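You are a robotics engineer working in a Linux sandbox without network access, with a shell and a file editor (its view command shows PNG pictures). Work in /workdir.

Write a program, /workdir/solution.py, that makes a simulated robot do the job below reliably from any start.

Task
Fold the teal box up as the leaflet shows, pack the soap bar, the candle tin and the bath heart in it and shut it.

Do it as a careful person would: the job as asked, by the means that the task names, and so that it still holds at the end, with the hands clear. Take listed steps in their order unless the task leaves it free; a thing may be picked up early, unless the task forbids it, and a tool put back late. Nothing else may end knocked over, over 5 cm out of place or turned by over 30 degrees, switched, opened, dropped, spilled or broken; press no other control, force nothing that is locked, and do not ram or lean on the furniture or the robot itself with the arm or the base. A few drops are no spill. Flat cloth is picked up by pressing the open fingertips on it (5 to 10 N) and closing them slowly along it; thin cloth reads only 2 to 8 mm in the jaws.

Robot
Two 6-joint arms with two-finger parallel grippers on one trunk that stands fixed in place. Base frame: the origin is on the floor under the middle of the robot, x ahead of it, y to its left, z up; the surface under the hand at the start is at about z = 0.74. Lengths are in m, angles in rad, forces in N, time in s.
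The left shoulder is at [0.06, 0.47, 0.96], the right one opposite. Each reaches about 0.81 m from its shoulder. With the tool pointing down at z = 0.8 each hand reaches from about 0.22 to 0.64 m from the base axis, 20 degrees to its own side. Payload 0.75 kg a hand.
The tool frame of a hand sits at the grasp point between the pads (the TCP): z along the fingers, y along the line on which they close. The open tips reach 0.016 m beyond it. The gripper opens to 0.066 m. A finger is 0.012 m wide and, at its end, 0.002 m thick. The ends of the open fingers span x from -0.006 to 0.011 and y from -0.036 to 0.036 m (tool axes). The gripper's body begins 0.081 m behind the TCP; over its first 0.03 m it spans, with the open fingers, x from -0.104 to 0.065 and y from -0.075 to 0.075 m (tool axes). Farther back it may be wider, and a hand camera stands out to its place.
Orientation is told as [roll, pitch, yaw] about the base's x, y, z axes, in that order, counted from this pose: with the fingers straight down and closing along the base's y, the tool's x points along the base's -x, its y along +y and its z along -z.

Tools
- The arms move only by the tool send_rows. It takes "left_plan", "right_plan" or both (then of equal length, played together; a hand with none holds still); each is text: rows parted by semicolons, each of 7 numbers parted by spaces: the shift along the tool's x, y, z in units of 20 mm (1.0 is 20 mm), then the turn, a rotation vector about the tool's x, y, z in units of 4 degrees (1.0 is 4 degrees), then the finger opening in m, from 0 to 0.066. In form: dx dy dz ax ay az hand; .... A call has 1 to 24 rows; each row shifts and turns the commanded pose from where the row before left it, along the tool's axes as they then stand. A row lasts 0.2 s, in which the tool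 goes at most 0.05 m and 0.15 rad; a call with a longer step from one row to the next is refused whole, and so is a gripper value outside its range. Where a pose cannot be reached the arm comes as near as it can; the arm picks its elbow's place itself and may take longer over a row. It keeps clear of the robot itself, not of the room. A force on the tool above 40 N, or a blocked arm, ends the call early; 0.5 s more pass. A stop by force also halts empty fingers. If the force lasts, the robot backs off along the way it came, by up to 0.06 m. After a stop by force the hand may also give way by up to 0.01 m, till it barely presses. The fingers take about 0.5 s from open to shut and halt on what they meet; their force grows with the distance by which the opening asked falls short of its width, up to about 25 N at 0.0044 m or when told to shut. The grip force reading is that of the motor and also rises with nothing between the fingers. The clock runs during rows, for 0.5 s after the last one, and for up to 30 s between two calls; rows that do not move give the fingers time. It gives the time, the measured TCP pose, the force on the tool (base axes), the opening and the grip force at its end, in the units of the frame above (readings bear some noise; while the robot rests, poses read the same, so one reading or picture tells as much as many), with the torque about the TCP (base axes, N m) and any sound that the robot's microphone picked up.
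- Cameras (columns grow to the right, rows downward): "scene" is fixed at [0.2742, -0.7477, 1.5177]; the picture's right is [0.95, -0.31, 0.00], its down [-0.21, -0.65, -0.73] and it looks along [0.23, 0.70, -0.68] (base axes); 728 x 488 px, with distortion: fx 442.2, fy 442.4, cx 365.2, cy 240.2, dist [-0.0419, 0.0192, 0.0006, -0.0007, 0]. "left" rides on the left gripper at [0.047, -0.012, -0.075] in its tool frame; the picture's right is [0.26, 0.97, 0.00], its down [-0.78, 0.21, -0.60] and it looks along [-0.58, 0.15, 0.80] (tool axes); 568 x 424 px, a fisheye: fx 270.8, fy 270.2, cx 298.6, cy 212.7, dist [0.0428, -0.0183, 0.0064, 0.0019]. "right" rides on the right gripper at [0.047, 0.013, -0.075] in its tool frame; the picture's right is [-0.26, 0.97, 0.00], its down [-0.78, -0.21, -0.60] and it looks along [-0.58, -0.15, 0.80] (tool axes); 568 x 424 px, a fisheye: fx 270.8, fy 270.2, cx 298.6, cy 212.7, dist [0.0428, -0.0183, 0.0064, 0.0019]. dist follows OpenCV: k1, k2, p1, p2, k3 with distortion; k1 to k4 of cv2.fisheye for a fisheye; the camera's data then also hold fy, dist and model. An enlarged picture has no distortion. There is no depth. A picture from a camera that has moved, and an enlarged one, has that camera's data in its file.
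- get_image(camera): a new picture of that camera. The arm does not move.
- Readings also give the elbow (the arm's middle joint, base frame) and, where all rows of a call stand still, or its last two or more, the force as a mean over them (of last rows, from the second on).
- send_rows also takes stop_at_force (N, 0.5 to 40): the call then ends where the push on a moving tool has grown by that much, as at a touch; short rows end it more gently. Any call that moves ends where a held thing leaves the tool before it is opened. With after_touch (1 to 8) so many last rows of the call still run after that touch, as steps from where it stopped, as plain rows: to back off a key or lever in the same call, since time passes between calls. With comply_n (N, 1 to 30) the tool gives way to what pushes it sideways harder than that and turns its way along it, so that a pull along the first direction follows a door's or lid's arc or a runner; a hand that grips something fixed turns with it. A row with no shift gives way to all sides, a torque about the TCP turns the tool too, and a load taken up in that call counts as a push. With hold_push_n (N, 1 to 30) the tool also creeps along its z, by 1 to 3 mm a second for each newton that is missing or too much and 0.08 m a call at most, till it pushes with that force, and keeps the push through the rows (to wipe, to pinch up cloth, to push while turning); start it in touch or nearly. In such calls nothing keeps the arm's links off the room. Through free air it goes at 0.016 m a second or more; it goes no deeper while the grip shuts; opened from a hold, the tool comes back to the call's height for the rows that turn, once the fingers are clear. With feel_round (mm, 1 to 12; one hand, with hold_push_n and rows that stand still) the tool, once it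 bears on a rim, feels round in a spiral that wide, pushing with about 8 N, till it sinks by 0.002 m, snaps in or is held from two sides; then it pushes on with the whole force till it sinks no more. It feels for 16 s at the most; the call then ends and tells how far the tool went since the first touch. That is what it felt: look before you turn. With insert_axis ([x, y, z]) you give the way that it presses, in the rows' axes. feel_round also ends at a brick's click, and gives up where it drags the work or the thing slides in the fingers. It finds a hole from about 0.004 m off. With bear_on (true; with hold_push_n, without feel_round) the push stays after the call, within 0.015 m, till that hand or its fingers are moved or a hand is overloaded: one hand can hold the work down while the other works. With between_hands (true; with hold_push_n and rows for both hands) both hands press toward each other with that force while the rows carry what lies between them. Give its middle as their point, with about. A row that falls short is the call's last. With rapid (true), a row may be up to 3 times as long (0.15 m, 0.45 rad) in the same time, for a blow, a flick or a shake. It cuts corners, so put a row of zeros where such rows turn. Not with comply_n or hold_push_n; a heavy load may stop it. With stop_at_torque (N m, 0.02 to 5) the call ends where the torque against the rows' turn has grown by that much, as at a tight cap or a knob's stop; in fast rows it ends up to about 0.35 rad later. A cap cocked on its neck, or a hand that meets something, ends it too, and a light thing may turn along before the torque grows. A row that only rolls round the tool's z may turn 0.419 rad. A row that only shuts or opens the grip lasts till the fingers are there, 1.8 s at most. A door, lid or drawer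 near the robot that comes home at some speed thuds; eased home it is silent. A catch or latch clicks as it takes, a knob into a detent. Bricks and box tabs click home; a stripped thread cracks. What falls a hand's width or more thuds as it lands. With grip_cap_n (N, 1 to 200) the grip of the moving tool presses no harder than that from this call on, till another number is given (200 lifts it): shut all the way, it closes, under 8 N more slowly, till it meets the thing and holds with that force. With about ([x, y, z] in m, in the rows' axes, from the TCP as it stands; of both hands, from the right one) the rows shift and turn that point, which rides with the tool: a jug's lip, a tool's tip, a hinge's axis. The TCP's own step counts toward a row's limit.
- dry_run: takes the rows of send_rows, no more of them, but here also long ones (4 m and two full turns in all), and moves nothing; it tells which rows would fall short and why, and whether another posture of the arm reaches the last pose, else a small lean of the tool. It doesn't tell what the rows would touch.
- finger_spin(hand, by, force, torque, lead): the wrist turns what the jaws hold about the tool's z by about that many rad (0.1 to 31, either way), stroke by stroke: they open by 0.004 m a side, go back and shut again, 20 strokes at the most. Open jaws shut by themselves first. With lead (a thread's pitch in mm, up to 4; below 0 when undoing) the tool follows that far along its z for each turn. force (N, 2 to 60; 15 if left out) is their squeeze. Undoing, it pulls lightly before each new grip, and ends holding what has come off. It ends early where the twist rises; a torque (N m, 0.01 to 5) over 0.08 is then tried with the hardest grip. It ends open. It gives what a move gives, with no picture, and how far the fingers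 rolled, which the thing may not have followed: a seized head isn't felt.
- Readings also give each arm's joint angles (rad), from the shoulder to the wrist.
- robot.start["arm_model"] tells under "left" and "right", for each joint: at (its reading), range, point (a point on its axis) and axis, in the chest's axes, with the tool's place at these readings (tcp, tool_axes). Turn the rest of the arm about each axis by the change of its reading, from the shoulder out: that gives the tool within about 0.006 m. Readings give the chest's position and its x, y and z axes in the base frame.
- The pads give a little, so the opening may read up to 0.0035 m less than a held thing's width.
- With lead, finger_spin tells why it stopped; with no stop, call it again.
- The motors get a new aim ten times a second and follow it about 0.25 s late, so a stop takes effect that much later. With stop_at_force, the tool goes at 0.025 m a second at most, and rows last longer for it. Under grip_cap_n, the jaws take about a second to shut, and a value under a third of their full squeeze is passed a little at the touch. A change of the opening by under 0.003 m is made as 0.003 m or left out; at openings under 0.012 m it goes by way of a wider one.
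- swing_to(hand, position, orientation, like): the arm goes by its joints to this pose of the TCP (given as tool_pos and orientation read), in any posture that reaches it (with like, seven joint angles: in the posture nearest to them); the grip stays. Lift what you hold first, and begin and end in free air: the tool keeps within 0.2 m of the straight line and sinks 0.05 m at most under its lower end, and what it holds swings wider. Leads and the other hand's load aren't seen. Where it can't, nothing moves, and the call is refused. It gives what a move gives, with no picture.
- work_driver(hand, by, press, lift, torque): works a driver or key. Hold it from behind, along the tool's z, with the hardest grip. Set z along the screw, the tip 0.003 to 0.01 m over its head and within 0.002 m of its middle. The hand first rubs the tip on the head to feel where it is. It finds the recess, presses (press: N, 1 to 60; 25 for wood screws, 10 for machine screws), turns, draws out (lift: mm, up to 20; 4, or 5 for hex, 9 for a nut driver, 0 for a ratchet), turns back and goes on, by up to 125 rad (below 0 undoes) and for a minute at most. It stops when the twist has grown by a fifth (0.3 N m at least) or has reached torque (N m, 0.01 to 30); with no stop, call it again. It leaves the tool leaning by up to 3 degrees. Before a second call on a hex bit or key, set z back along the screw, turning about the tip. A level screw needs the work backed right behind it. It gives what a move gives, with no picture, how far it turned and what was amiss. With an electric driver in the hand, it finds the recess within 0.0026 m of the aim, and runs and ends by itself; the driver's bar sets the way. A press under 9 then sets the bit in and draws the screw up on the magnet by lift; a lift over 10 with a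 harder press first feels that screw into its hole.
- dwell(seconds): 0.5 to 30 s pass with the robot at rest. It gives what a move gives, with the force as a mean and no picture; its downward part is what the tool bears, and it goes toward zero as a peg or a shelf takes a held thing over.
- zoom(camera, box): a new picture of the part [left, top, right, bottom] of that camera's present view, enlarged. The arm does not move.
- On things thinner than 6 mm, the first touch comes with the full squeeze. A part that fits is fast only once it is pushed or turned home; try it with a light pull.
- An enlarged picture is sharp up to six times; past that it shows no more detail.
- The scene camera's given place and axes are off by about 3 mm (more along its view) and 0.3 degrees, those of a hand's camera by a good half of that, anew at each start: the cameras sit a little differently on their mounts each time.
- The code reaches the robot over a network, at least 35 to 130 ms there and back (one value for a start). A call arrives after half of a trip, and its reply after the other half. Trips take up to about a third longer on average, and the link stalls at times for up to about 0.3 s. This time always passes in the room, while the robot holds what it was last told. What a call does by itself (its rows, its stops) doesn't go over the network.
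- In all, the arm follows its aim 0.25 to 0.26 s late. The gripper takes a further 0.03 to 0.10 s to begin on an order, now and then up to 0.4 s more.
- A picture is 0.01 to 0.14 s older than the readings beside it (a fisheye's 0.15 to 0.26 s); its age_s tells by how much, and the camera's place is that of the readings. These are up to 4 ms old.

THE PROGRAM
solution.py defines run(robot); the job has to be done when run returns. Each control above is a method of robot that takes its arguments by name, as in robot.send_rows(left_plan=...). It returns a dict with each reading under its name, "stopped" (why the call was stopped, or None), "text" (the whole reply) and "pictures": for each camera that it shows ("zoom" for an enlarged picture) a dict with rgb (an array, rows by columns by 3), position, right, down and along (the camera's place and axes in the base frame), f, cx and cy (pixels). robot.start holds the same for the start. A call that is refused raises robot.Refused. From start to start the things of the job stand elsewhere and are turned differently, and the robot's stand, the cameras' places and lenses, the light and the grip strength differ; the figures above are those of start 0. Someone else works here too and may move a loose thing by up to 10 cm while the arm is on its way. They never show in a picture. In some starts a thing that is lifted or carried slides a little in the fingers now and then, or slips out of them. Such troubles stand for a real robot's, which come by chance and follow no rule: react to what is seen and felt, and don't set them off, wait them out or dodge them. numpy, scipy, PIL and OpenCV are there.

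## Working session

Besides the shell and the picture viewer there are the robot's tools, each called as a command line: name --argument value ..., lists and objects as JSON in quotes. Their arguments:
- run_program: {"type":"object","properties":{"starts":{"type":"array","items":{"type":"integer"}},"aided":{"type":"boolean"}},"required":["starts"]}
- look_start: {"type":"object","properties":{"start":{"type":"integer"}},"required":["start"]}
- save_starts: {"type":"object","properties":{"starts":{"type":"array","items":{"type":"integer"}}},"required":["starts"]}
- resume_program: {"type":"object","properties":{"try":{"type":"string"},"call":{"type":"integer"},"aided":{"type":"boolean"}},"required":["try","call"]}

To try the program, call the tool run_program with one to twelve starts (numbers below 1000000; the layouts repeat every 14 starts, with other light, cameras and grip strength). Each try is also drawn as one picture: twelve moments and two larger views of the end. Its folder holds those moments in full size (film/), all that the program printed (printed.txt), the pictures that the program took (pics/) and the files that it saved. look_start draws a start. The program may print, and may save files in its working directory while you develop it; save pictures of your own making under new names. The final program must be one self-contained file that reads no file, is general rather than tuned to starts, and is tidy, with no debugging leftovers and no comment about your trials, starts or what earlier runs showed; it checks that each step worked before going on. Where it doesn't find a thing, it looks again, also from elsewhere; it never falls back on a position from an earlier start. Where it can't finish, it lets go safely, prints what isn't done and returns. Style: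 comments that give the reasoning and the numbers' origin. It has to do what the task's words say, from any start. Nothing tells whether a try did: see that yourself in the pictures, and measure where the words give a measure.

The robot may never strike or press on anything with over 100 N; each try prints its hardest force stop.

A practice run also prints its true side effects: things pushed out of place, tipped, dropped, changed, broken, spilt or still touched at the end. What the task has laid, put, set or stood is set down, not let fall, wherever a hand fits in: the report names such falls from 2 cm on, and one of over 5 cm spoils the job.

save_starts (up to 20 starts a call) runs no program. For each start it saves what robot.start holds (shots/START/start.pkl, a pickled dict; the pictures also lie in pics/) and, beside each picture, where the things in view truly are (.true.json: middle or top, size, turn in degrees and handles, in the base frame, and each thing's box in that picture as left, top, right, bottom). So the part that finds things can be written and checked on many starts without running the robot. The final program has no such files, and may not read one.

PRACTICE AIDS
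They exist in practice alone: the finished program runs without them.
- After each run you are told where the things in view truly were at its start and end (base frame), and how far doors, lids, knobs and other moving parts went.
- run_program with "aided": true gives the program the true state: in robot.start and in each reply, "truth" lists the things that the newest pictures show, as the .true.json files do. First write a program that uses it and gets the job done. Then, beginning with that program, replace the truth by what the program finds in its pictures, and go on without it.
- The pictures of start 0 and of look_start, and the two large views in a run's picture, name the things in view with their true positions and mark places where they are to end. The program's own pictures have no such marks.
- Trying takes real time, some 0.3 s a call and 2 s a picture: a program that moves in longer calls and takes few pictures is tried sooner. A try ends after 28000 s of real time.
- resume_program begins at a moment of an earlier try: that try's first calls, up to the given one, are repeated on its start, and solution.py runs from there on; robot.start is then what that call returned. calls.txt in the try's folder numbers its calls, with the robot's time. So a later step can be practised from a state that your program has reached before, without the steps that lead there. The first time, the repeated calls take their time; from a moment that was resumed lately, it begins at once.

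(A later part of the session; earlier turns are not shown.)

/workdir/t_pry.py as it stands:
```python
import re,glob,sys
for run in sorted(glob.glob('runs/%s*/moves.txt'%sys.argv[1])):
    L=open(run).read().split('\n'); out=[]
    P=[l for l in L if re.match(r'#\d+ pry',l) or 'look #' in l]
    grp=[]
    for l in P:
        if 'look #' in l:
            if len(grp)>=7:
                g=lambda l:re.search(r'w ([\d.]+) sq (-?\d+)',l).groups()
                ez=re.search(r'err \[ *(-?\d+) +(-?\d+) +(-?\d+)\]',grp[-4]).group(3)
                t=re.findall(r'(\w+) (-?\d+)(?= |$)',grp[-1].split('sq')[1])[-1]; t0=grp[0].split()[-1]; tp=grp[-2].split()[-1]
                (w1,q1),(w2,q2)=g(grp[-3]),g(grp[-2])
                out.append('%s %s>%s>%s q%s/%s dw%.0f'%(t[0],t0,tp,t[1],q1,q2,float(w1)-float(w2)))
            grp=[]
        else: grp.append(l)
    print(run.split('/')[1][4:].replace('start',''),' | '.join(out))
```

run_program --starts '[17,20,30,32,36]' --aided true

```text
start 17: the program ran to its end; ended at 1082 s after 525 calls; force stops 0; side effects: none; picture: runs/062_start17/film.png
truly, at the start (base frame, m): teal box middle [0.386, -0.167, 0.741], turned 14.0 degrees; soap bar middle [0.598, 0.287, 0.752], turned -10.0 degrees; teal box inside top [0.385, -0.165, 0.743], turned 14.0 degrees; candle tin middle [0.446, -0.468, 0.753], turned 71.0 degrees; bath heart middle [0.282, 0.26, 0.751], turned 35.0 degrees; teal box left front ear middle [0.306, -0.309, 0.741], turned to -0.0 degrees (shut 90.0, open 0.0); teal box left side middle [0.277, -0.195, 0.741], turned to 0.0 degrees (shut 90.0, open 0.0); teal box front wall middle [0.415, -0.281, 0.741], turned to -0.0 degrees (shut 90.0, open 0.0); teal box wall top middle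 [0.422, -0.309, 0.741], turned to -0.0 degrees (shut 90.0, open 0.0); teal box lid flap middle [0.302, 0.159, 0.741], turned to 0.0 degrees (shut 90.0, open 0.0); teal box inner wall middle [0.429, -0.336, 0.741], turned to 0.0 degrees (shut 90.0, open 0.0); teal box lid middle [0.329, 0.055, 0.741], turned to 0.0 degrees (shut 90.0, open 0.0); teal box right lid wing middle [0.427, 0.084, 0.741], turned to 0.0 degrees (shut 90.0, open 0.0); teal box left lid wing middle [0.229, 0.033, 0.741], turned to 0.0 degrees (shut 90.0, open 0.0); teal box right front ear middle [0.523, -0.253, 0.741], turned to -0.0 degrees (shut 90.0, open 0.0); teal box right side middle [0.494, -0.139, 0.741], turned to 0.0 degrees (shut 90.0, open 0.0)
truly, at the end (base frame, m): teal box wall top middle [0.372, -0.136, 0.792], turned to 94.0 degrees (shut 90.0, open 0.0); teal box front wall middle [0.373, -0.139, 0.767], turned to 89.5 degrees (shut 90.0, open 0.0); teal box lid flap middle [0.372, -0.128, 0.77], turned to 86.7 degrees (shut 90.0, open 0.0); teal box inner wall middle [0.372, -0.132, 0.767], turned to 85.2 degrees (shut 90.0, open 0.0); teal box lid middle [0.369, -0.04, 0.792], turned to 93.0 degrees (shut 90.0, open 0.0); teal box left lid wing middle [0.287, -0.046, 0.772], turned to 89.6 degrees (shut 90.0, open 0.0); teal box left side middle [0.283, -0.05, 0.767], turned to 89.7 degrees (shut 90.0, open 0.0); teal box right side middle [0.456, -0.045, 0.767], turned to 90.2 degrees (shut 90.0, open 0.0); teal box back wall middle [0.367, 0.045, 0.767], turned to 87.6 degrees (shut 90.0, open 0.0); leaflet middle [0.724, -0.01, 0.873], turned -90.0 degrees
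truly, parts that move: teal box left front ear turns from 90 (shut) to 0 (open) degrees: -0 at the start, -70.8 to 172 on the way, 89.6 at the end; teal box left side turns from 90 (shut) to 0 (open) degrees: 0 at the start, 0 to 158.5 on the way, 89.7 at the end; teal box front wall turns from 90 (shut) to 0 (open) degrees: -0 at the start, -0.1 to 90.8 on the way, 89.5 at the end; teal box wall top turns from 90 (shut) to 0 (open) degrees: -0 at the start, -0 to 97.5 on the way, 94 at the end; teal box lid flap turns from 90 (shut) to 0 (open) degrees: 0 at the start, 0 to 129.9 on the way, 86.7 at the end; teal box inner wall turns from 90 (shut) to 0 (open) degrees: 0 at the start, 0 to 109.3 on the way, 85.2 at the end; teal box lid turns from 90 (shut) to 0 (open) degrees: 0 at the start, -0.1 to 93 on the way, 93 at the end; teal box right lid wing turns from 90 (shut) to 0 (open) degrees: 0 at the start, 0 to 172 on the way, 90.5 at the end
Backing off: stopped in row 4 (left hand): the held thing left the tool; the commanded pose is now the measured one.
Backing off: the jaws missed the bath heart.
Backing off: the jaws missed the candle tin.
Backing off: the candle tin is not where it was.
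The box is folded, packed and shut.

start 20: the program ran to its end; ended at 904 s after 441 calls; force stops 0; side effects: none; picture: runs/062_start20/film.png
truly, at the start (base frame, m): teal box middle [0.327, 0.05, 0.741], turned 176.0 degrees; soap bar middle [0.234, 0.406, 0.752], turned -56.0 degrees; teal box inside top [0.327, 0.049, 0.743], turned 176.0 degrees; candle tin middle [0.408, -0.341, 0.753], turned 153.0 degrees; bath heart middle [0.516, 0.257, 0.751], turned -151.0 degrees; teal box back wall middle [0.318, -0.067, 0.741], turned to -0.0 degrees (shut 90.0, open 0.0); teal box right back ear middle [0.207, -0.058, 0.741], turned to 0.0 degrees (shut 90.0, open 0.0); teal box right side middle [0.215, 0.058, 0.741], turned to 0.0 degrees (shut 90.0, open 0.0); teal box lid middle [0.311, -0.178, 0.741], turned to 0.0 degrees (shut 90.0, open 0.0); teal box left back ear middle [0.43, -0.074, 0.741], turned to 0.0 degrees (shut 90.0, open 0.0); teal box right lid wing middle [0.209, -0.174, 0.741], turned to 0.0 degrees (shut 90.0, open 0.0); teal box inner wall middle [0.339, 0.225, 0.741], turned to 0.0 degrees (shut 90.0, open 0.0); teal box left side middle [0.439, 0.043, 0.741], turned to 0.0 degrees (shut 90.0, open 0.0); teal box wall top middle [0.337, 0.196, 0.741], turned to -0.0 degrees (shut 90.0, open 0.0); teal box left lid wing middle [0.412, -0.189, 0.741], turned to 0.0 degrees (shut 90.0, open 0.0); teal box left front ear middle [0.447, 0.16, 0.741], turned to -0.0 degrees (shut 90.0, open 0.0)
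truly, at the end (base frame, m): teal box middle [0.38, 0.029, 0.741], turned 179.0 degrees; soap bar middle [0.234, 0.406, 0.752], turned -56.0 degrees; teal box inside top [0.38, 0.027, 0.743], turned 179.0 degrees; candle tin middle [0.548, -0.381, 0.753], turned 153.0 degrees; bath heart middle [0.529, 0.283, 0.751], turned -149.0 degrees; teal box lid flap middle [0.376, -0.218, 0.916], turned to 62.3 degrees (shut 90.0, open 0.0); teal box wall top middle [0.382, 0.117, 0.792], turned to 94.0 degrees (shut 90.0, open 0.0); teal box front wall middle [0.382, 0.121, 0.767], turned to 89.5 degrees (shut 90.0, open 0.0); teal box inner wall middle [0.382, 0.114, 0.767], turned to 85.2 degrees (shut 90.0, open 0.0); teal box right side middle [0.294, 0.03, 0.767], turned to 89.7 degrees (shut 90.0, open 0.0); teal box lid middle [0.377, -0.164, 0.835], turned to 6.3 degrees (shut 90.0, open 0.0); teal box left side middle [0.467, 0.028, 0.767], turned to 90.1 degrees (shut 90.0, open 0.0); teal box right lid wing middle [0.295, -0.15, 0.851], turned to 89.9 degrees (shut 90.0, open 0.0); teal box left lid wing middle [0.459, -0.153, 0.851], turned to 90.3 degrees (shut 90.0, open 0.0); teal box right back ear middle [0.321, -0.057, 0.767], turned to 92.6 degrees (shut 90.0, open 0.0); teal box left back ear middle [0.437, -0.06, 0.767], turned to 90.1 degrees (shut 90.0, open 0.0)
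truly, parts that move: teal box back wall turns from 90 (shut) to 0 (open) degrees: -0 at the start, -1.3 to 45.4 on the way, 38.8 at the end; teal box right back ear turns from 90 (shut) to 0 (open) degrees: 0 at the start, -73 to 172 on the way, 92.6 at the end; teal box right side turns from 90 (shut) to 0 (open) degrees: 0 at the start, 0 to 159.3 on the way, 89.7 at the end; teal box lid turns from 90 (shut) to 0 (open) degrees: 0 at the start, -1.3 to 19.4 on the way, 6.3 at the end; teal box left back ear turns from 90 (shut) to 0 (open) degrees: 0 at the start, -72.8 to 171 on the way, 90.1 at the end; teal box right lid wing turns from 90 (shut) to 0 (open) degrees: 0 at the start, 0 to 172 on the way, 89.9 at the end; teal box inner wall turns from 90 (shut) to 0 (open) degrees: 0 at the start, 0 to 109.5 on the way, 85.2 at the end; teal box left side turns from 90 (shut) to 0 (open) degrees: 0 at the start, 0 to 159.2 on the way, 90.1 at the end
Backing off: a pose is out of reach.
Backing off: a pose is out of reach.
Backing off: a pose is out of reach.
Backing off: a pose is out of reach.
Backing off: a pose is out of reach.
Backing off: a pose is out of reach.
Backing off: a pose is out of reach.
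Giving up: could not pack the soap bar.
Not done: pack the soap bar, pack the candle tin, pack the bath heart, shut the lid

start 30: the program ran to its end; ended at 868 s after 451 calls; force stops 0; side effects: none; picture: runs/062_start30/film.png
truly, at the start (base frame, m): teal box middle [0.418, -0.001, 0.741], turned 170.0 degrees; soap bar middle [0.474, 0.287, 0.752], turned -82.0 degrees; teal box inside top [0.417, -0.003, 0.743], turned 170.0 degrees; candle tin middle [0.499, -0.472, 0.753], turned -91.0 degrees; bath heart middle [0.566, 0.275, 0.751], turned -69.0 degrees; teal box right front ear middle [0.328, 0.134, 0.741], turned to -0.0 degrees (shut 90.0, open 0.0); teal box right back ear middle [0.287, -0.096, 0.741], turned to 0.0 degrees (shut 90.0, open 0.0); teal box back wall middle [0.397, -0.117, 0.741], turned to -0.0 degrees (shut 90.0, open 0.0); teal box right lid wing middle [0.276, -0.212, 0.741], turned to 0.0 degrees (shut 90.0, open 0.0); teal box front wall middle [0.438, 0.114, 0.741], turned to -0.0 degrees (shut 90.0, open 0.0); teal box right side middle [0.307, 0.019, 0.741], turned to 0.0 degrees (shut 90.0, open 0.0); teal box lid middle [0.377, -0.227, 0.741], turned to 0.0 degrees (shut 90.0, open 0.0); teal box wall top middle [0.443, 0.143, 0.741], turned to -0.0 degrees (shut 90.0, open 0.0); teal box inner wall middle [0.448, 0.171, 0.741], turned to 0.0 degrees (shut 90.0, open 0.0); teal box left back ear middle [0.507, -0.136, 0.741], turned to 0.0 degrees (shut 90.0, open 0.0); teal box left lid wing middle [0.477, -0.248, 0.741], turned to 0.0 degrees (shut 90.0, open 0.0)
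truly, at the end (base frame, m): teal box wall top middle [0.38, 0.122, 0.792], turned to 94.5 degrees (shut 90.0, open 0.0); teal box front wall middle [0.38, 0.125, 0.767], turned to 89.5 degrees (shut 90.0, open 0.0); teal box lid flap middle [0.379, 0.113, 0.769], turned to 86.5 degrees (shut 90.0, open 0.0); teal box inner wall middle [0.38, 0.118, 0.767], turned to 84.7 degrees (shut 90.0, open 0.0); teal box lid middle [0.372, 0.026, 0.791], turned to 93.2 degrees (shut 90.0, open 0.0); teal box right lid wing middle [0.291, 0.036, 0.771], turned to 89.7 degrees (shut 90.0, open 0.0); teal box right side middle [0.287, 0.04, 0.767], turned to 90.1 degrees (shut 90.0, open 0.0); teal box left side middle [0.459, 0.026, 0.767], turned to 90.9 degrees (shut 90.0, open 0.0); teal box back wall middle [0.366, -0.059, 0.767], turned to 87.6 degrees (shut 90.0, open 0.0)
truly, parts that move: teal box right front ear turns from 90 (shut) to 0 (open) degrees: -0 at the start, -70.3 to 172 on the way, 89.6 at the end; teal box right back ear turns from 90 (shut) to 0 (open) degrees: 0 at the start, -70.3 to 172 on the way, 89.9 at the end; teal box back wall turns from 90 (shut) to 0 (open) degrees: -0 at the start, -0.3 to 90.5 on the way, 87.6 at the end; teal box right lid wing turns from 90 (shut) to 0 (open) degrees: 0 at the start, 0 to 172 on the way, 89.7 at the end; teal box front wall turns from 90 (shut) to 0 (open) degrees: -0 at the start, -0.1 to 90.6 on the way, 89.5 at the end; teal box right side turns from 90 (shut) to 0 (open) degrees: 0 at the start, 0 to 158.4 on the way, 90.1 at the end; teal box lid turns from 90 (shut) to 0 (open) degrees: 0 at the start, -0.1 to 93.2 on the way, 93.2 at the end; teal box wall top turns from 90 (shut) to 0 (open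) degrees: -0 at the start, -0 to 97.7 on the way, 94.5 at the end
The box is folded, packed and shut.

start 32: the program ran to its end; ended at 1076 s after 544 calls; force stops 0; side effects: none; picture: runs/062_start32/film.png
truly, at the start (base frame, m): teal box middle [0.368, -0.004, 0.741], turned 178.0 degrees; soap bar middle [0.3, 0.245, 0.752], turned 112.0 degrees; teal box inside top [0.368, -0.006, 0.743], turned 178.0 degrees; candle tin middle [0.528, -0.404, 0.753], turned 135.0 degrees; bath heart middle [0.546, 0.358, 0.751], turned 119.0 degrees; teal box back wall middle [0.364, -0.121, 0.741], turned to -0.0 degrees (shut 90.0, open 0.0); teal box left back ear middle [0.476, -0.124, 0.741], turned to 0.0 degrees (shut 90.0, open 0.0); teal box lid middle [0.361, -0.233, 0.741], turned to 0.0 degrees (shut 90.0, open 0.0); teal box left lid wing middle [0.462, -0.24, 0.741], turned to 0.0 degrees (shut 90.0, open 0.0); teal box right back ear middle [0.252, -0.117, 0.741], turned to 0.0 degrees (shut 90.0, open 0.0); teal box left side middle [0.48, -0.008, 0.741], turned to 0.0 degrees (shut 90.0, open 0.0); teal box right lid wing middle [0.259, -0.233, 0.741], turned to 0.0 degrees (shut 90.0, open 0.0); teal box inner wall middle [0.374, 0.171, 0.741], turned to 0.0 degrees (shut 90.0, open 0.0); teal box wall top middle [0.373, 0.142, 0.741], turned to -0.0 degrees (shut 90.0, open 0.0); teal box right side middle [0.256, 0.0, 0.741], turned to 0.0 degrees (shut 90.0, open 0.0); teal box front wall middle [0.372, 0.113, 0.741], turned to -0.0 degrees (shut 90.0, open 0.0)
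truly, at the end (base frame, m): teal box wall top middle [0.382, 0.136, 0.792], turned to 93.9 degrees (shut 90.0, open 0.0); teal box front wall middle [0.382, 0.139, 0.767], turned to 89.5 degrees (shut 90.0, open 0.0); teal box lid flap middle [0.381, 0.128, 0.77], turned to 86.7 degrees (shut 90.0, open 0.0); teal box inner wall middle [0.382, 0.132, 0.767], turned to 85.3 degrees (shut 90.0, open 0.0); teal box lid middle [0.373, 0.041, 0.792], turned to 93.1 degrees (shut 90.0, open 0.0); teal box right lid wing middle [0.291, 0.052, 0.772], turned to 88.6 degrees (shut 90.0, open 0.0); teal box right side middle [0.287, 0.056, 0.767], turned to 89.7 degrees (shut 90.0, open 0.0); teal box left side middle [0.46, 0.04, 0.767], turned to 89.9 degrees (shut 90.0, open 0.0); teal box back wall middle [0.365, -0.045, 0.767], turned to 87.6 degrees (shut 90.0, open 0.0); leaflet middle [0.695, -0.024, 0.873], turned -83.0 degrees
truly, parts that move: teal box back wall turns from 90 (shut) to 0 (open) degrees: -0 at the start, -1.1 to 90.5 on the way, 87.6 at the end; teal box left back ear turns from 90 (shut) to 0 (open) degrees: 0 at the start, -74.5 to 170.9 on the way, 89.5 at the end; teal box lid turns from 90 (shut) to 0 (open) degrees: 0 at the start, -1.3 to 93.1 on the way, 93.1 at the end; teal box left lid wing turns from 90 (shut) to 0 (open) degrees: 0 at the start, 0 to 172 on the way, 88.7 at the end; teal box right back ear turns from 90 (shut) to 0 (open) degrees: 0 at the start, -57.9 to 172 on the way, 89.5 at the end; teal box left side turns from 90 (shut) to 0 (open) degrees: 0 at the start, 0 to 159.7 on the way, 89.9 at the end; teal box right lid wing turns from 90 (shut) to 0 (open) degrees: 0 at the start, 0 to 172 on the way, 88.6 at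 the end; teal box inner wall turns from 90 (shut) to 0 (open) degrees: 0 at the start, 0 to 109.4 on the way, 85.3 at the end
Backing off: the jaws missed the candle tin.
The box is folded, packed and shut.

start 36: the program ran to its end; ended at 926 s after 471 calls; force stops 1, the hardest at 44 N; side effects: none; picture: runs/062_start36/film.png
truly, at the start (base frame, m): teal box middle [0.389, 0.11, 0.741], turned 174.0 degrees; soap bar middle [0.572, 0.12, 0.752], turned -113.0 degrees; teal box inside top [0.389, 0.108, 0.743], turned 174.0 degrees; candle tin middle [0.564, -0.203, 0.753], turned 83.0 degrees; bath heart middle [0.403, 0.371, 0.751], turned -23.0 degrees; teal box back wall middle [0.377, -0.007, 0.741], turned to -0.0 degrees (shut 90.0, open 0.0); teal box lid middle [0.365, -0.118, 0.741], turned to 0.0 degrees (shut 90.0, open 0.0); teal box inner wall middle [0.408, 0.284, 0.741], turned to 0.0 degrees (shut 90.0, open 0.0); teal box wall top middle [0.405, 0.255, 0.741], turned to -0.0 degrees (shut 90.0, open 0.0); teal box right lid wing middle [0.263, -0.111, 0.741], turned to 0.0 degrees (shut 90.0, open 0.0); teal box right back ear middle [0.265, 0.006, 0.741], turned to 0.0 degrees (shut 90.0, open 0.0); teal box front wall middle [0.402, 0.227, 0.741], turned to -0.0 degrees (shut 90.0, open 0.0); teal box left front ear middle [0.513, 0.215, 0.741], turned to -0.0 degrees (shut 90.0, open 0.0); teal box left lid wing middle [0.466, -0.132, 0.741], turned to 0.0 degrees (shut 90.0, open 0.0); teal box left back ear middle [0.488, -0.018, 0.741], turned to 0.0 degrees (shut 90.0, open 0.0); teal box lid flap middle [0.354, -0.225, 0.741], turned to 0.0 degrees (shut 90.0, open 0.0)
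truly, at the end (base frame, m): teal box wall top middle [0.385, 0.126, 0.792], turned to 94.0 degrees (shut 90.0, open 0.0); teal box front wall middle [0.385, 0.13, 0.767], turned to 89.5 degrees (shut 90.0, open 0.0); teal box lid flap middle [0.384, 0.118, 0.769], turned to 86.5 degrees (shut 90.0, open 0.0); teal box inner wall middle [0.385, 0.122, 0.767], turned to 85.2 degrees (shut 90.0, open 0.0); teal box lid middle [0.377, 0.031, 0.791], turned to 93.3 degrees (shut 90.0, open 0.0); teal box right lid wing middle [0.295, 0.041, 0.771], turned to 89.4 degrees (shut 90.0, open 0.0); teal box right side middle [0.292, 0.045, 0.767], turned to 90.4 degrees (shut 90.0, open 0.0); teal box left side middle [0.464, 0.031, 0.767], turned to 90.4 degrees (shut 90.0, open 0.0); teal box back wall middle [0.37, -0.054, 0.767], turned to 87.6 degrees (shut 90.0, open 0.0); leaflet middle [0.76, 0.143, 0.873], turned -88.0 degrees
truly, parts that move: teal box back wall turns from 90 (shut) to 0 (open) degrees: -0 at the start, -1.2 to 90.5 on the way, 87.6 at the end; teal box lid turns from 90 (shut) to 0 (open) degrees: 0 at the start, -1.4 to 93.3 on the way, 93.3 at the end; teal box inner wall turns from 90 (shut) to 0 (open) degrees: 0 at the start, 0 to 109.4 on the way, 85.2 at the end; teal box wall top turns from 90 (shut) to 0 (open) degrees: -0 at the start, -0.4 to 97.8 on the way, 94 at the end; teal box right lid wing turns from 90 (shut) to 0 (open) degrees: 0 at the start, 0 to 172 on the way, 89.4 at the end; teal box right back ear turns from 90 (shut) to 0 (open) degrees: 0 at the start, -70.9 to 172 on the way, 89.9 at the end; teal box front wall turns from 90 (shut) to 0 (open) degrees: -0 at the start, -0.1 to 90.9 on the way, 89.5 at the end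; teal box left front ear turns from 90 (shut) to 0 (open) degrees: -0 at the start, -69.8 to 169.7 on the way, 89.6 at the end
Backing off: stopped in row 4 (right hand): the held thing left the tool; the commanded pose is now the measured one.
Backing off: stopped in row 2 (left hand): the force on the tool passed its limit at 44 N (the readings are from after the stop); the commanded pose is now the measured one.
The box is folded, packed and shut.
```

```bash
cd /workdir && ./S 062_start20 | cut -c1-210 | tail -9 | head -4; ./M 062_start20 385 397 170 | grep -v "cpu\|wrongness\|park" | head -20
```

```text
#356 raise back wall back ¦ (380,26,179.3) e(-3,0,0.5) back 13 lid -1/-1
#370 raise back wall back ¦ (377,29,179.5) e(-3,-0,0.5) back 39 lid 6/6
#382 pack soap bar ¦ plan carry:1722 l stand=-0.72 ¦ drag soap bar [228.9 405. ] [289.5 440. ] ¦ plan drag:1710 l stand=0.03 ¦ #385 a pose is out of reach. ¦ (378,28,179.5) e(-3,-1,0.5)
#390 pack soap bar ¦ plan carry:1722 l stand=-0.67 ¦ drag soap bar [229.7 407. ] [290.3 442. ] ¦ plan drag:1710 l stand=0.05 ¦ #393 a pose is out of reach. ¦ (377,28,179.4) e(-3,-1,0.4)
#385 drag:1712 | l [151 -377 57] e[0 0 0] F[1 -2 1] w 0.0 q23
== PRINT #385 Backing off: a pose is out of reach.
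#386 back_off:2092 | l [152 -378 57] e[-1 1 -1] F[0 1 1] w 0.0 q23 | r [12 418 295] e[1 0 2] F[0 0 -2] w 66.1 q0
#387 back_off:2096 | l [155 -378 135] e[-5 1 -2] F[0 -1 -2] w 0.0 q24
#388 travel:1205 | l [23 -183 236] e[-4 -1 -8] F[-2 2 0] w 66.1 q0 | r [11 411 300] e[2 0 7] F[-2 -1 -1] w 66.1 q0
== look #390 812s (378,28,179.5) w0.000 e(-3,-1,0.5)
== #390 pack the soap bar 
== plan carry:1722 l stand=-0.67
== drag soap bar [229.7 407. ] [290.3 442. ]
== plan drag:1710 l stand=0.05
#391 travel:1205 | l [151 -375 96] e[1 -2 2] F[2 -1 -1] w 66.1 q0
#393 drag:1712 | l [152 -378 57] e[0 0 0] F[0 -1 2] w 0.0 q23
== PRINT #393 Backing off: a pose is out of reach.
#394 back_off:2092 | l [153 -378 57] e[-1 0 -1] F[0 0 -1] w 0.0 q23 | r [12 410 299] e[0 0 -1] F[-2 -1 0] w 66.1 q0
#395 back_off:2096 | l [155 -378 136] e[-3 1 -1] F[1 0 -3] w 0.0 q24
#396 travel:1205 | l [22 -185 240] e[-3 1 -4] F[-2 3 -2] w 66.1 q0 | r [13 408 290] e[1 2 -3] F[-1 0 1] w 66.1 q0
```

```bash
cd /workdir && for k in 17 32 36; do ./S 062_start$k | grep "stopped\|missed\|not where\|end #" | cut -c1-260; done; python3 t_pry.py 062 | cut -c1-260
```

```text
#27 sideR  bath heart ¦ #35 stopped in row 4 (left hand): the held thing left the tool; the commanded pose is now the measured one. ¦ (385,-170,14.2) e(-1,-3,-0.2) soap(598,282)e5 candle(445,-472)e4 bath(294,254)e4
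#40 sideR  bath heart ¦ #48 the jaws missed the bath heart. ¦ (385,-170,14.2) e(-1,-3,-0.2)
#433 pack candle tin ¦ #440 the jaws missed the candle tin. ¦ (371,-48,2.5) e(0,-5,-0.0) bath(294,535)e3 soap(406,-21)e1 candle(443,-473)e83
#446 pack candle tin ¦ #449 the candle tin is not where it was. ¦ (371,-48,2.4) e(-0,-5,-0.1) bath(294,535)e3 soap(406,-20)e1
#498 shut lid ¦ (369,-51,1.6) e(-0,-4,-0.1) back 88/88 lid 94/93 flap 88/87 ¦ #525 The box is folded, packed and shut. ¦ end #525 1081 s {('fold the sideR', 'preparing'): 5, 'fold the sideR': 3, 'fold the wingR': 4, 'pack the candle tin': 3} ¦ 
#460 pack candle tin ¦ #468 the jaws missed the candle tin. ¦ (372,44,174.1) e(-2,-2,-0.0) bath(540,353)e8 soap(402,12)e9 candle(485,-448)e3
#517 shut lid ¦ (371,46,174.7) e(-3,-2,0.2) back 87 lid 92/93 flap 88/87 ¦ #544 The box is folded, packed and shut. ¦ end #544 1076 s {'fold the sideL': 5, 'fold the wingL': 6} ¦ 
#55 sideL  candle tin ¦ #64 stopped in row 4 (right hand): the held thing left the tool; the commanded pose is now the measured one. ¦ (387,109,174.7) e(2,-2,-0.1)
#181 back earR ¦ #190 stopped in row 2 (left hand): the force on the tool passed its limit at 44 N  ¦ (383,23,178.8) e(1,-1,-0.3) beR 93
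#444 shut lid ¦ (380,36,175.1) e(2,-2,-0.2) back 89/88 lid 90/93 flap 88/86 ¦ #471 The box is folded, packed and shut. ¦ end #471 926 s {('fold the sideL', 'preparing'): 5, 'fold the wingL': 3} ¦ 
17 sR 0>6>6 q16/0 dw7 | sR 6>45>20 q16/3 dw5 | sL 0>40>16 q16/7 dw4 | inner -0>41>17 q13/2 dw4 | wL 0>43>18 q20/9 dw3 | wR 0>3>3 q13/0 dw6 | wR 4>47>20 q16/3 dw5 | flap 0>44>19 q16/6 dw3
20 sL 0>5>5 q16/0 dw7 | sL 5>45>19 q17/4 dw5 | sR 0>40>16 q20/6 dw4 | inner -0>16>16 q14/0 dw8 | wR 0>44>19 q16/7 dw4 | wL 0>4>4 q16/0 dw12 | wL 4>46>20 q17/3 dw6 | flap 0>42>18 q20/6 dw4
30 sL 0>40>16 q13/7 dw3 | sR 0>41>16 q12/6 dw3 | inner -0>43>18 q10/0 dw9 | wR 0>45>19 q14/6 dw4 | wL 0>8>8 q18/0 dw11 | wL 8>51>23 q16/4 dw7 | flap 0>44>18 q13/6 dw3
32 sL 0>0>0 q18/0 dw10 | sL 0>6>6 q18/0 dw11 | sL 6>48>21 q18/6 dw6 | sR 0>40>16 q12/6 dw3 | inner -0>17>17 q17/0 dw12 | wR 0>45>19 q18/8 dw4 | wL 0>0>0 q18/0 dw12 | wL 0>2>2 q18/0 dw10 | wL 1>6>6 q18/0 dw13 | wL 6>49>21 q11/4 dw4 | flap 0>44>19 q14/6 dw3
36 sL 0>40>16 q18/8 dw4 | sR 0>39>15 q9/3 dw2 | inner -0>16>16 q18/0 dw10 | wR 0>44>18 q18/8 dw3 | wL 0>12>12 q16/0 dw8 | wL 12>56>26 q16/2 dw4 | flap 0>43>18 q15/6 dw3
```

```bash
cd /workdir && wc -l new/*.py && cat new/a_geometry.py new/b_motion.py
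```

```text
   255 new/a_geometry.py
   198 new/b_motion.py
   508 new/c_vision.py
   202 new/d_planning.py
   619 new/e_hands.py
   362 new/f_job.py
  2144 total
"""Fold the teal mailer box, pack the soap bar, the candle tin and the bath heart in it, and shut it.

The flat blank first serves as a target to calibrate the arms and the cameras. From then on a loop looks at the box,
fits a model of its hinged panels to the pictures and does the first step that is still missing, so that every step is
checked, and done again if it did not take. Card springs back, so each crease is folded well past its final angle
while the other hand holds the box.

Lengths are in m and forces in N, but places on the blank are in mm; angles of creases and leans are in degrees.
"""
import itertools
import re
from collections import Counter
from functools import partial
from typing import NamedTuple

import cv2
import numpy as np
from scipy.ndimage import binary_fill_holes
from scipy.optimize import least_squares
from scipy.spatial.distance import cdist
from scipy.spatial.transform import Rotation

HANDS = ('left', 'right')
SIGN = {'left': 1, 'right': -1}      # the side of y on which each arm stands
TABLE = 0.74
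OPEN = 0.066
TIP = 0.016                          # the finger ends lie this far beyond the TCP ...
TIP_X = 0.0035                       # ... and their middle this far along the tool's x
UP = np.array([0., 0., 1.])
HANGING = np.diag([-1., 1., -1.])    # the tool's axes at orientation (0, 0, 0)


class Trouble(Exception):
    """A step went wrong; the hands back off and the box is looked at again."""


class Stuck(Exception):
    """The job cannot go on."""


# ---------------------------------------------------------------- poses

def turn(vector):
    """Rotation matrix of a rotation vector."""
    return cv2.Rodrigues(np.array(vector, float))[0]


def turn_of(matrix):
    return Rotation.from_matrix(matrix).as_rotvec()


def unit(vector):
    return vector / np.linalg.norm(vector)


def wrap(angle):
    return (angle + np.pi) % (2 * np.pi) - np.pi


def cos_sin(degrees):
    return np.cos(np.radians(degrees)), np.sin(np.radians(degrees))


def compass(vector):
    return np.degrees(np.arctan2(vector[1], vector[0]))


def other(hand):
    return HANDS[1 - HANDS.index(hand)]


class Pose(NamedTuple):
    """A goal for a hand: TCP, tool axes, finger opening, and the force and torque that it is to exert there."""
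    p: np.ndarray
    R: np.ndarray
    gap: float = 0.
    load: np.ndarray = np.zeros(6)

    def moved(self, shift):
        """Shifted, and without load."""
        return Pose(self.p + shift, self.R, self.gap)

    def above(self, height):
        return self.moved(UP * height)

    def slack(self):
        return self.above(0)

    def opened(self, gap):
        return self._replace(gap=gap)

    def pushing(self, point, force):
        return self._replace(load=self.load + np.r_[force, np.cross(point - self.p, force)])

    def towards(self, goal, part):
        return Pose(self.p + part * (goal.p - self.p), self.R @ turn(part * turn_of(self.R.T @ goal.R)),
                    self.gap + part * (goal.gap - self.gap), self.load + part * (goal.load - self.load))

    def apart(self, goal):
        """Distance and angle to another pose."""
        return np.linalg.norm(goal.p - self.p), np.linalg.norm(turn_of(self.R.T @ goal.R))


def pointing(heading, lean, roll=0.):
    """Tool axes with the fingers leaning from straight down towards a compass heading."""
    return turn(UP * np.radians(heading)) @ turn([0, -np.radians(lean), 0]) @ HANGING @ turn(UP * np.radians(roll))


def closing(line, lean=0., flip=1, down=-UP):
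    """Tool axes that close along a line; the fingers point `down` as far as they can, then lean about that line."""
    y = unit(line) * flip
    z = turn(unit(line) * np.radians(lean)) @ unit(down - y * (y @ down))
    return np.c_[np.cross(y, z), y, z]


def tip_at(point, R, gap=0., pad=None):
    """Pose with the middle of the finger ends at a point; with `pad`, the end of the finger that faces that way."""
    offset = R @ [TIP_X, 0, TIP]
    if pad is not None:
        offset = offset - R[:, 1] * np.sign(R[:, 1] @ pad) * gap / 2
    return Pose(point - offset, R, gap)


def corner_drop(R, pad=None):
    """How far the lowest corner of a leaning finger end (about 10 by 2 mm) lies under the point placed by tip_at."""
    across = abs(R[2, 1]) if pad is None else max(0, R[2, 1] * np.sign(R[:, 1] @ pad))
    return 0.0052 * abs(R[2, 0]) + 0.0017 * across


# ---------------------------------------------------------------- the box

HALF = 0.0015     # half the thickness of the board


class Panel(NamedTuple):
    parent: str
    crease: np.ndarray     # a point on the crease that joins it to its parent
    axis: np.ndarray       # it folds up about this direction
    outline: np.ndarray


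def blank_panels():
    """The die-cut blank, measured in enlarged pictures: u across (+u is side 'R'), v from the front to the lid."""
    def mirrored(points):
        return [(-u, v) for u, v in points[::-1]]

    def add(name, parent, crease, outward, points):
        panels[name] = Panel(parent, np.r_[crease, 0] / 1000, np.cross(np.r_[outward, 0], UP),
                             np.c_[points, np.zeros(len(points))] / 1000)

    panels = {}
    for name, parent, v, half in (
            ('floor', None, 0, [(86.5, -91.5), (86.5, 91.5)]),
            ('front', 'floor', -91.5, [(87.5, -142.6), (87.5, -91.5)]),
            ('top', 'front', -142.6, [(83.5, -149.3), (83.5, -142.6)]),
            ('inner', 'top', -149.3,
             [(29.5, -197.3), (32, -200.3), (62, -200.3), (64.8, -197.3), (80.2, -197.3), (83.3, -149.3)]),
            ('back', 'floor', 91.5, [(86.3, 91.5), (86.3, 142.6)]),
            ('lid', 'back', 142.6, [(81.9, 142.6), (81.9, 315.6)]),
            ('flap', 'lid', 315.6, [(76.5, 315.6), (64.8, 357.6)])):
        add(name, parent, (0, v), (0, np.sign(v)), half + mirrored(half))
    for sign, side, arrange in ((1, 'R', list), (-1, 'L', mirrored)):
        add('side' + side, 'floor', (86.5 * sign, 0), (sign, 0),
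            arrange([(86.5, -88.3), (136.8, -88.3), (136.8, 88.3), (86.5, 88.3)]))
        add('front ear' + side, 'side' + side, (112 * sign, -88.3), (0, -1),
            arrange([(89.7, -146.8), (124.9, -146.8), (134.8, -127.3), (134.8, -88.3), (89.7, -88.3)]))
        add('back ear' + side, 'side' + side, (112 * sign, 88.3), (0, 1),
            arrange([(89.7, 88.3), (134.8, 88.3), (134.8, 126), (124.9, 146), (89.7, 146)]))
        add('wing' + side, 'lid', (81.9 * sign, 229), (sign, 0),
            arrange([(81.9, 148.3), (90.3, 150.6), (98.8, 156.3), (107.3, 165.7), (115.8, 179), (124.2, 195.4),
                     (124.2, 291.2), (81.9, 308)]))
    return panels


PANELS = blank_panels()
PANEL_LOW = np.array([panel.outline.min(0) for panel in PANELS.values()])
PANEL_HIGH = np.array([panel.outline.max(0) for panel in PANELS.values()])


class Box:
    """The floor's place on the table (x, y, yaw in rad) and the creases' angles (0 flat, 90 folded)."""

    def __init__(self, pose, angles=()):
        self.pose = np.array(pose, float)
        self.angles = {**dict.fromkeys(PANELS, 0.), **dict(angles)}
        self.frames = {'floor': (np.r_[self.pose[:2], TABLE + HALF], turn(UP * self.pose[2]))}
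        for name, panel in PANELS.items():
            if panel.parent:
                origin, R = self.frames[panel.parent]
                fold = turn(panel.axis * np.radians(self.angles[name]))
                self.frames[name] = origin + R @ (panel.crease - fold @ panel.crease), R @ fold

    def __getitem__(self, name):
        return self.angles[name]

    def folded(self, angles=(), **more):
        return Box(self.pose, {**self.angles, **dict(angles), **more})

    def placed(self, pose):
        return Box(pose, self.angles)

    def at(self, name, u, v, w=0.):
        """The point of a panel that lies at (u, v) on the flat blank, w mm towards the inside from mid-board."""
        origin, R = self.frames[name]
        return origin + R @ [u, v, w] / 1000

    def axes(self, name):
        return self.frames[name][1]

    @property
    def lid_angle(self):
        """Between the lid and the table."""
        return self['back'] + self['lid']

    def local(self, point):
        """(u, v) in mm of a point over the table."""
        return ((np.r_[point[:2], 0] - self.frames['floor'][0]) @ self.axes('floor'))[:2] * 1000

    def crease(self, name, along=0.):
        """A point `along` mm on a panel's crease, and there the parent's outward direction and inner normal."""
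        panel = PANELS[name]
        origin, R = self.frames[panel.parent]
        return origin + R @ (panel.crease + np.abs(panel.axis) * along / 1000), R @ np.cross(UP, panel.axis), R[:, 2]

    def corners(self):
        return np.vstack([origin + PANELS[name].outline @ R.T for name, (origin, R) in self.frames.items()])

    def distance(self, points, leave_out=()):
        """From each point to the nearest panel, taken as its bounding rectangle."""
        nearest = np.full(points.shape[:-1], 1.)
        for (name, (origin, R)), low, high in zip(self.frames.items(), PANEL_LOW, PANEL_HIGH):
            if name not in leave_out:
                local = (points - origin) @ R
                nearest = np.minimum(nearest, np.linalg.norm(local - np.clip(local, low, high), axis=-1))
        return nearest


def depth_of(name):
    """From a panel's crease to its far edge."""
    panel = PANELS[name]
    return ((panel.outline - panel.crease) @ np.cross(UP, panel.axis)).max()


def rim_pieces(length):
    """The outlines in pieces: start, end, outward direction, panel number, and whether the piece is a cut edge."""
    pieces = []
    for number, (name, panel) in enumerate(PANELS.items()):
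        creases = [p for p in PANELS.values() if p.parent == name or (p is panel and p.parent)]
        for a, b in zip(panel.outline, np.roll(panel.outline, -1, 0)):
            cut = not any(np.abs(np.cross([a - p.crease, b - p.crease], p.axis)).max() < 1e-4 for p in creases)
            points = np.linspace(a, b, int(np.linalg.norm(b - a) / length) + 2)
            pieces += [(p, q, np.cross(unit(b - a), UP), number, cut) for p, q in zip(points, points[1:])]
    return [np.array(column) for column in zip(*pieces)]


# ---------------------------------------------------------------- the arms

JOINTS = [0, 1, 3, 4, 5, 6]     # the third of the seven joint readings never moves
# Measured on the arms: how far each joint stops short of its aim by friction, and its stiffness in N m / rad.
FRICTION = np.radians([0.30, 0.55, 0.50, 0.20, 0.15, 0.30])
STIFFNESS = np.array([78., 240, 245, 42, 75, 20])


class Chain:
    """Kinematics of one arm, from robot.start['arm_model']."""

    def __init__(self, start, hand):
        model, axes, chest = start['arm_model'][hand], np.array(start['chest axes']), np.array(start['chest position'])
        self.zero, self.limits = np.array(model['at'])[JOINTS], np.array(model['range'])[JOINTS]
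        self.points = np.array(model['point'])[JOINTS] @ axes + chest
        self.axes = np.array([unit(axis) for axis in np.array(model['axis'])[JOINTS] @ axes])
        left, _, right = np.linalg.svd((np.array(model['tool_axes']) @ axes).T)
        self.tool = Pose(np.array(model['tcp']) @ axes + chest, left @ right)

    def forward(self, q):
        """The tool's pose and its Jacobian."""
        R, shift, points, axes = np.eye(3), np.zeros(3), [], []
        for point, axis, angle in zip(self.points, self.axes, q - self.zero):
            points.append(R @ point + shift)
            axes.append(R @ axis)
            step = turn(axis * angle)
            shift, R = shift + R @ (point - step @ point), R @ step
        pose = Pose(R @ self.tool.p + shift, R @ self.tool.R)
        return pose, np.vstack([np.cross(axes, pose.p - points).T, np.transpose(axes)])

    def pose(self, q):
        return self.forward(q)[0]

    def inverse(self, goal, q, rounds=30):
        """Joint angles near q for a pose, and what is left of the error (a radian counts as the hand's 0.2 m)."""
        for _ in range(rounds):
            pose, J = self.forward(q)
            error = np.r_[goal.p - pose.p, 0.2 * turn_of(goal.R @ pose.R.T)]
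            if np.linalg.norm(error) < 2e-5:
                break
            J[3:] *= 0.2
            step = np.linalg.solve(J.T @ J + 1e-5 * np.eye(6), J.T @ error)
            q = np.clip(q + step * min(1, 0.4 / np.abs(step).max()), *self.limits.T)
        return q, np.linalg.norm(error)


class Row(NamedTuple):
    command: Pose          # what the robot is told, in the frame of its own readings
    aim: np.ndarray        # the joint readings that this should lead to
    sense: np.ndarray      # the way each joint last turned
    load: np.ndarray


class Arm:
    """One arm's readings, and what is known of how they differ from the truth."""

    def __init__(self, start, hand):
        self.hand, self.chain = hand, Chain(start, hand)
        self.offset = np.zeros(6)     # true joint angles minus their readings
        self.mount = np.zeros(6)      # shift and turn of the camera on the hand
        self.sag = np.zeros(6)        # how far the joints have lately come to rest short of their command
        self.read(start)
        self.halt(OPEN)

    def read(self, reply):
        def get(name):
            return np.array(reply[f'{self.hand}_{name}'], float)
        self.reading = Pose(get('tool_pos'), Rotation.from_euler('xyz', get('orientation')).as_matrix() @ HANGING)
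        # The pose is told more finely than the joint angles, so it is used to refine them.
        self.q = self.chain.inverse(self.reading, get('joint angles')[JOINTS], 4)[0]
        self.width, self.squeeze, self.force = float(get('gripper_width')), get('gripper_force'), get('contact_force')

    def halt(self, gap):
        """After a stop the robot's command is where the hand stands."""
        self.row = Row(self.reading.opened(gap), self.q, np.zeros(6), np.zeros(6))

    def tool(self):
        """Where the hand truly is."""
        return self.chain.pose(self.q + self.offset).opened(self.width)

    def goal(self):
        """Where it was last sent."""
        return self.chain.pose(self.row.aim + self.offset)._replace(gap=self.row.command.gap, load=self.row.load)

    def tip(self, pad=None):
        tool = self.tool()
        return tool.p - tip_at(np.zeros(3), tool.R, tool.gap, pad).p

    def rows(self, poses):
        """Commands that lead the soft joints by their sag, by their friction and by what the wanted push bends."""
        aim, sense, rows = self.row.aim, self.row.sense, []
        resting = aim if self.row.load.any() else self.q
        for pose in poses:
            true, error = self.chain.inverse(pose, aim + self.offset)
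            if error > 0.004:
                raise Trouble(f'the {self.hand} hand cannot reach its goal')
            aim = true - self.offset
            moving = np.abs(aim - resting) > 0.0006
            sense, resting = np.where(moving, np.sign(aim - resting), sense), np.where(moving, aim, resting)
            lead = self.sag + FRICTION * sense + self.chain.forward(true)[1].T @ pose.load / STIFFNESS
            rows.append(Row(self.chain.pose(aim + lead).opened(np.clip(pose.gap, 0, OPEN)), aim, sense, pose.load))
        return rows

    def plan_text(self, rows):
        lines = []
        for a, b in zip([self.row] + rows, rows):
            a, b = a.command, b.command
            numbers = np.r_[a.R.T @ (b.p - a.p) / 0.02, np.degrees(turn_of(a.R.T @ b.R)) / 4, b.gap]
            lines.append(' '.join(f'{x:.5f}' for x in numbers))
        return '; '.join(lines)


def pieces_needed(pairs, metres, radians):
    """Into how many steps the longest of some moves has to be cut; a push grows by 6 N a step at most."""
    sizes = [max(np.r_[np.divide(a.apart(b), (metres, radians)), np.linalg.norm(b.load[:3] - a.load[:3]) / 6])
             for a, b in pairs]
    return max(1, int(np.ceil(max(sizes))))


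class Rig:
    """The robot, addressed in the true base frame."""

    def __init__(self, robot):
        self.robot = robot
        self.arms = {hand: Arm(robot.start, hand) for hand in HANDS}
        self.scene_error = np.zeros(6)
        self.clicks = 0

    def call(self, tool, **arguments):
        try:
            reply = getattr(self.robot, tool)(**arguments)
        except self.robot.Refused as refusal:
            raise Trouble(f'{tool} was refused: {refusal}') from refusal
        self.clicks += sum(line.count('click') for line in reply['text'].split('\n') if line.startswith('heard'))
        if tool != 'get_image':
            for arm in self.arms.values():
                arm.read(reply)
        return reply

    def wait(self, seconds):
        self.call('dwell', seconds=seconds)

    def move(self, paths, speed=0.1, spin=0.55, rest=0, learn=True, cap=None, carrying=False):
        """Play a pose or a list of poses for each hand, together, then `rest` rows that stand still.

        A hand that is left out keeps its push. With `learn`, hands that end free and unloaded update their sag.
        """
        paths = {**{hand: arm.goal() for hand, arm in self.arms.items() if arm.row.load.any()}, **paths}
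        paths = {hand: [path] if isinstance(path, Pose) else path for hand, path in paths.items()}
        poses = {hand: [self.arms[hand].goal()] for hand in paths}
        for leg in range(max(map(len, paths.values()))):
            ends = {hand: (poses[hand][-1], path[min(leg, len(path) - 1)]) for hand, path in paths.items()}
            count = pieces_needed(ends.values(), speed * 0.2, spin * 0.2)
            for hand, (a, b) in ends.items():
                poses[hand] += [a.towards(b, (k + 1) / count) for k in range(count)]
        arms = [self.arms[hand] for hand in paths]
        todo = list(zip(*(arm.rows(poses[arm.hand][1:] + poses[arm.hand][-1:] * rest) for arm in arms)))
        while todo:
            before = [arm.q for arm in arms]
            todo = self.send(arms, todo, cap, carrying)
        for arm, q in zip(arms, before):
            if learn and not arm.row.load.any():
                # A joint that hardly moved may just be stuck in its friction, so its error counts less.
                gain = np.where(np.abs(arm.q - q) > 0.002, 0.6, 0.4)
                arm.sag = np.clip(arm.sag + gain * (arm.row.aim - arm.q), -0.03, 0.03)

    def send(self, arms, todo, cap, carrying):
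        """Send as many of the rows as one call takes; gives back the others."""
        split, last = [], [arm.row for arm in arms]
        for rows in todo:
            # The lead jumps where a joint turns round, which may take a row over its limits of 0.05 m and 0.15 rad.
            count = pieces_needed([(a.command, b.command) for a, b in zip(last, rows)], 0.048, 0.145)
            split += [[b._replace(command=a.command.towards(b.command, (k + 1) / count).opened(b.command.gap))
                       for a, b in zip(last, rows)] for k in range(count)]
            last = rows
        size = int(np.ceil(len(split) / np.ceil(len(split) / 24)))
        plans = {f'{arm.hand}_plan': arm.plan_text(list(rows)) for arm, rows in zip(arms, zip(*split[:size]))}
        reply = self.call('send_rows', **plans, **({'grip_cap_n': cap} if cap else {}))
        for arm, row in zip(arms, split[size - 1]):
            arm.row = row
        stop = reply['stopped'] or ('a pose is out of reach' if 'out of reach' in reply['text'] else None)
        if not stop:
            return split[size:]
        where = re.search(r'row (\d+)', stop)
        if 'left the tool' in stop and where and not carrying:
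            # Card that slides off a finger stops the call like a lost load; go on from that row.
            for arm in self.arms.values():
                arm.row = arm.row._replace(command=arm.reading.opened(arm.row.command.gap))
            return split[min(int(where.group(1)), size - 1):]
        for arm in self.arms.values():
            arm.halt(arm.row.command.gap if carrying else arm.width)
        raise Trouble(stop)

    def picture(self, name):
        picture = self.call('get_image', camera=name)['pictures'][name]
        return View(name, picture, self.arms.get(name)).posed(self)
```

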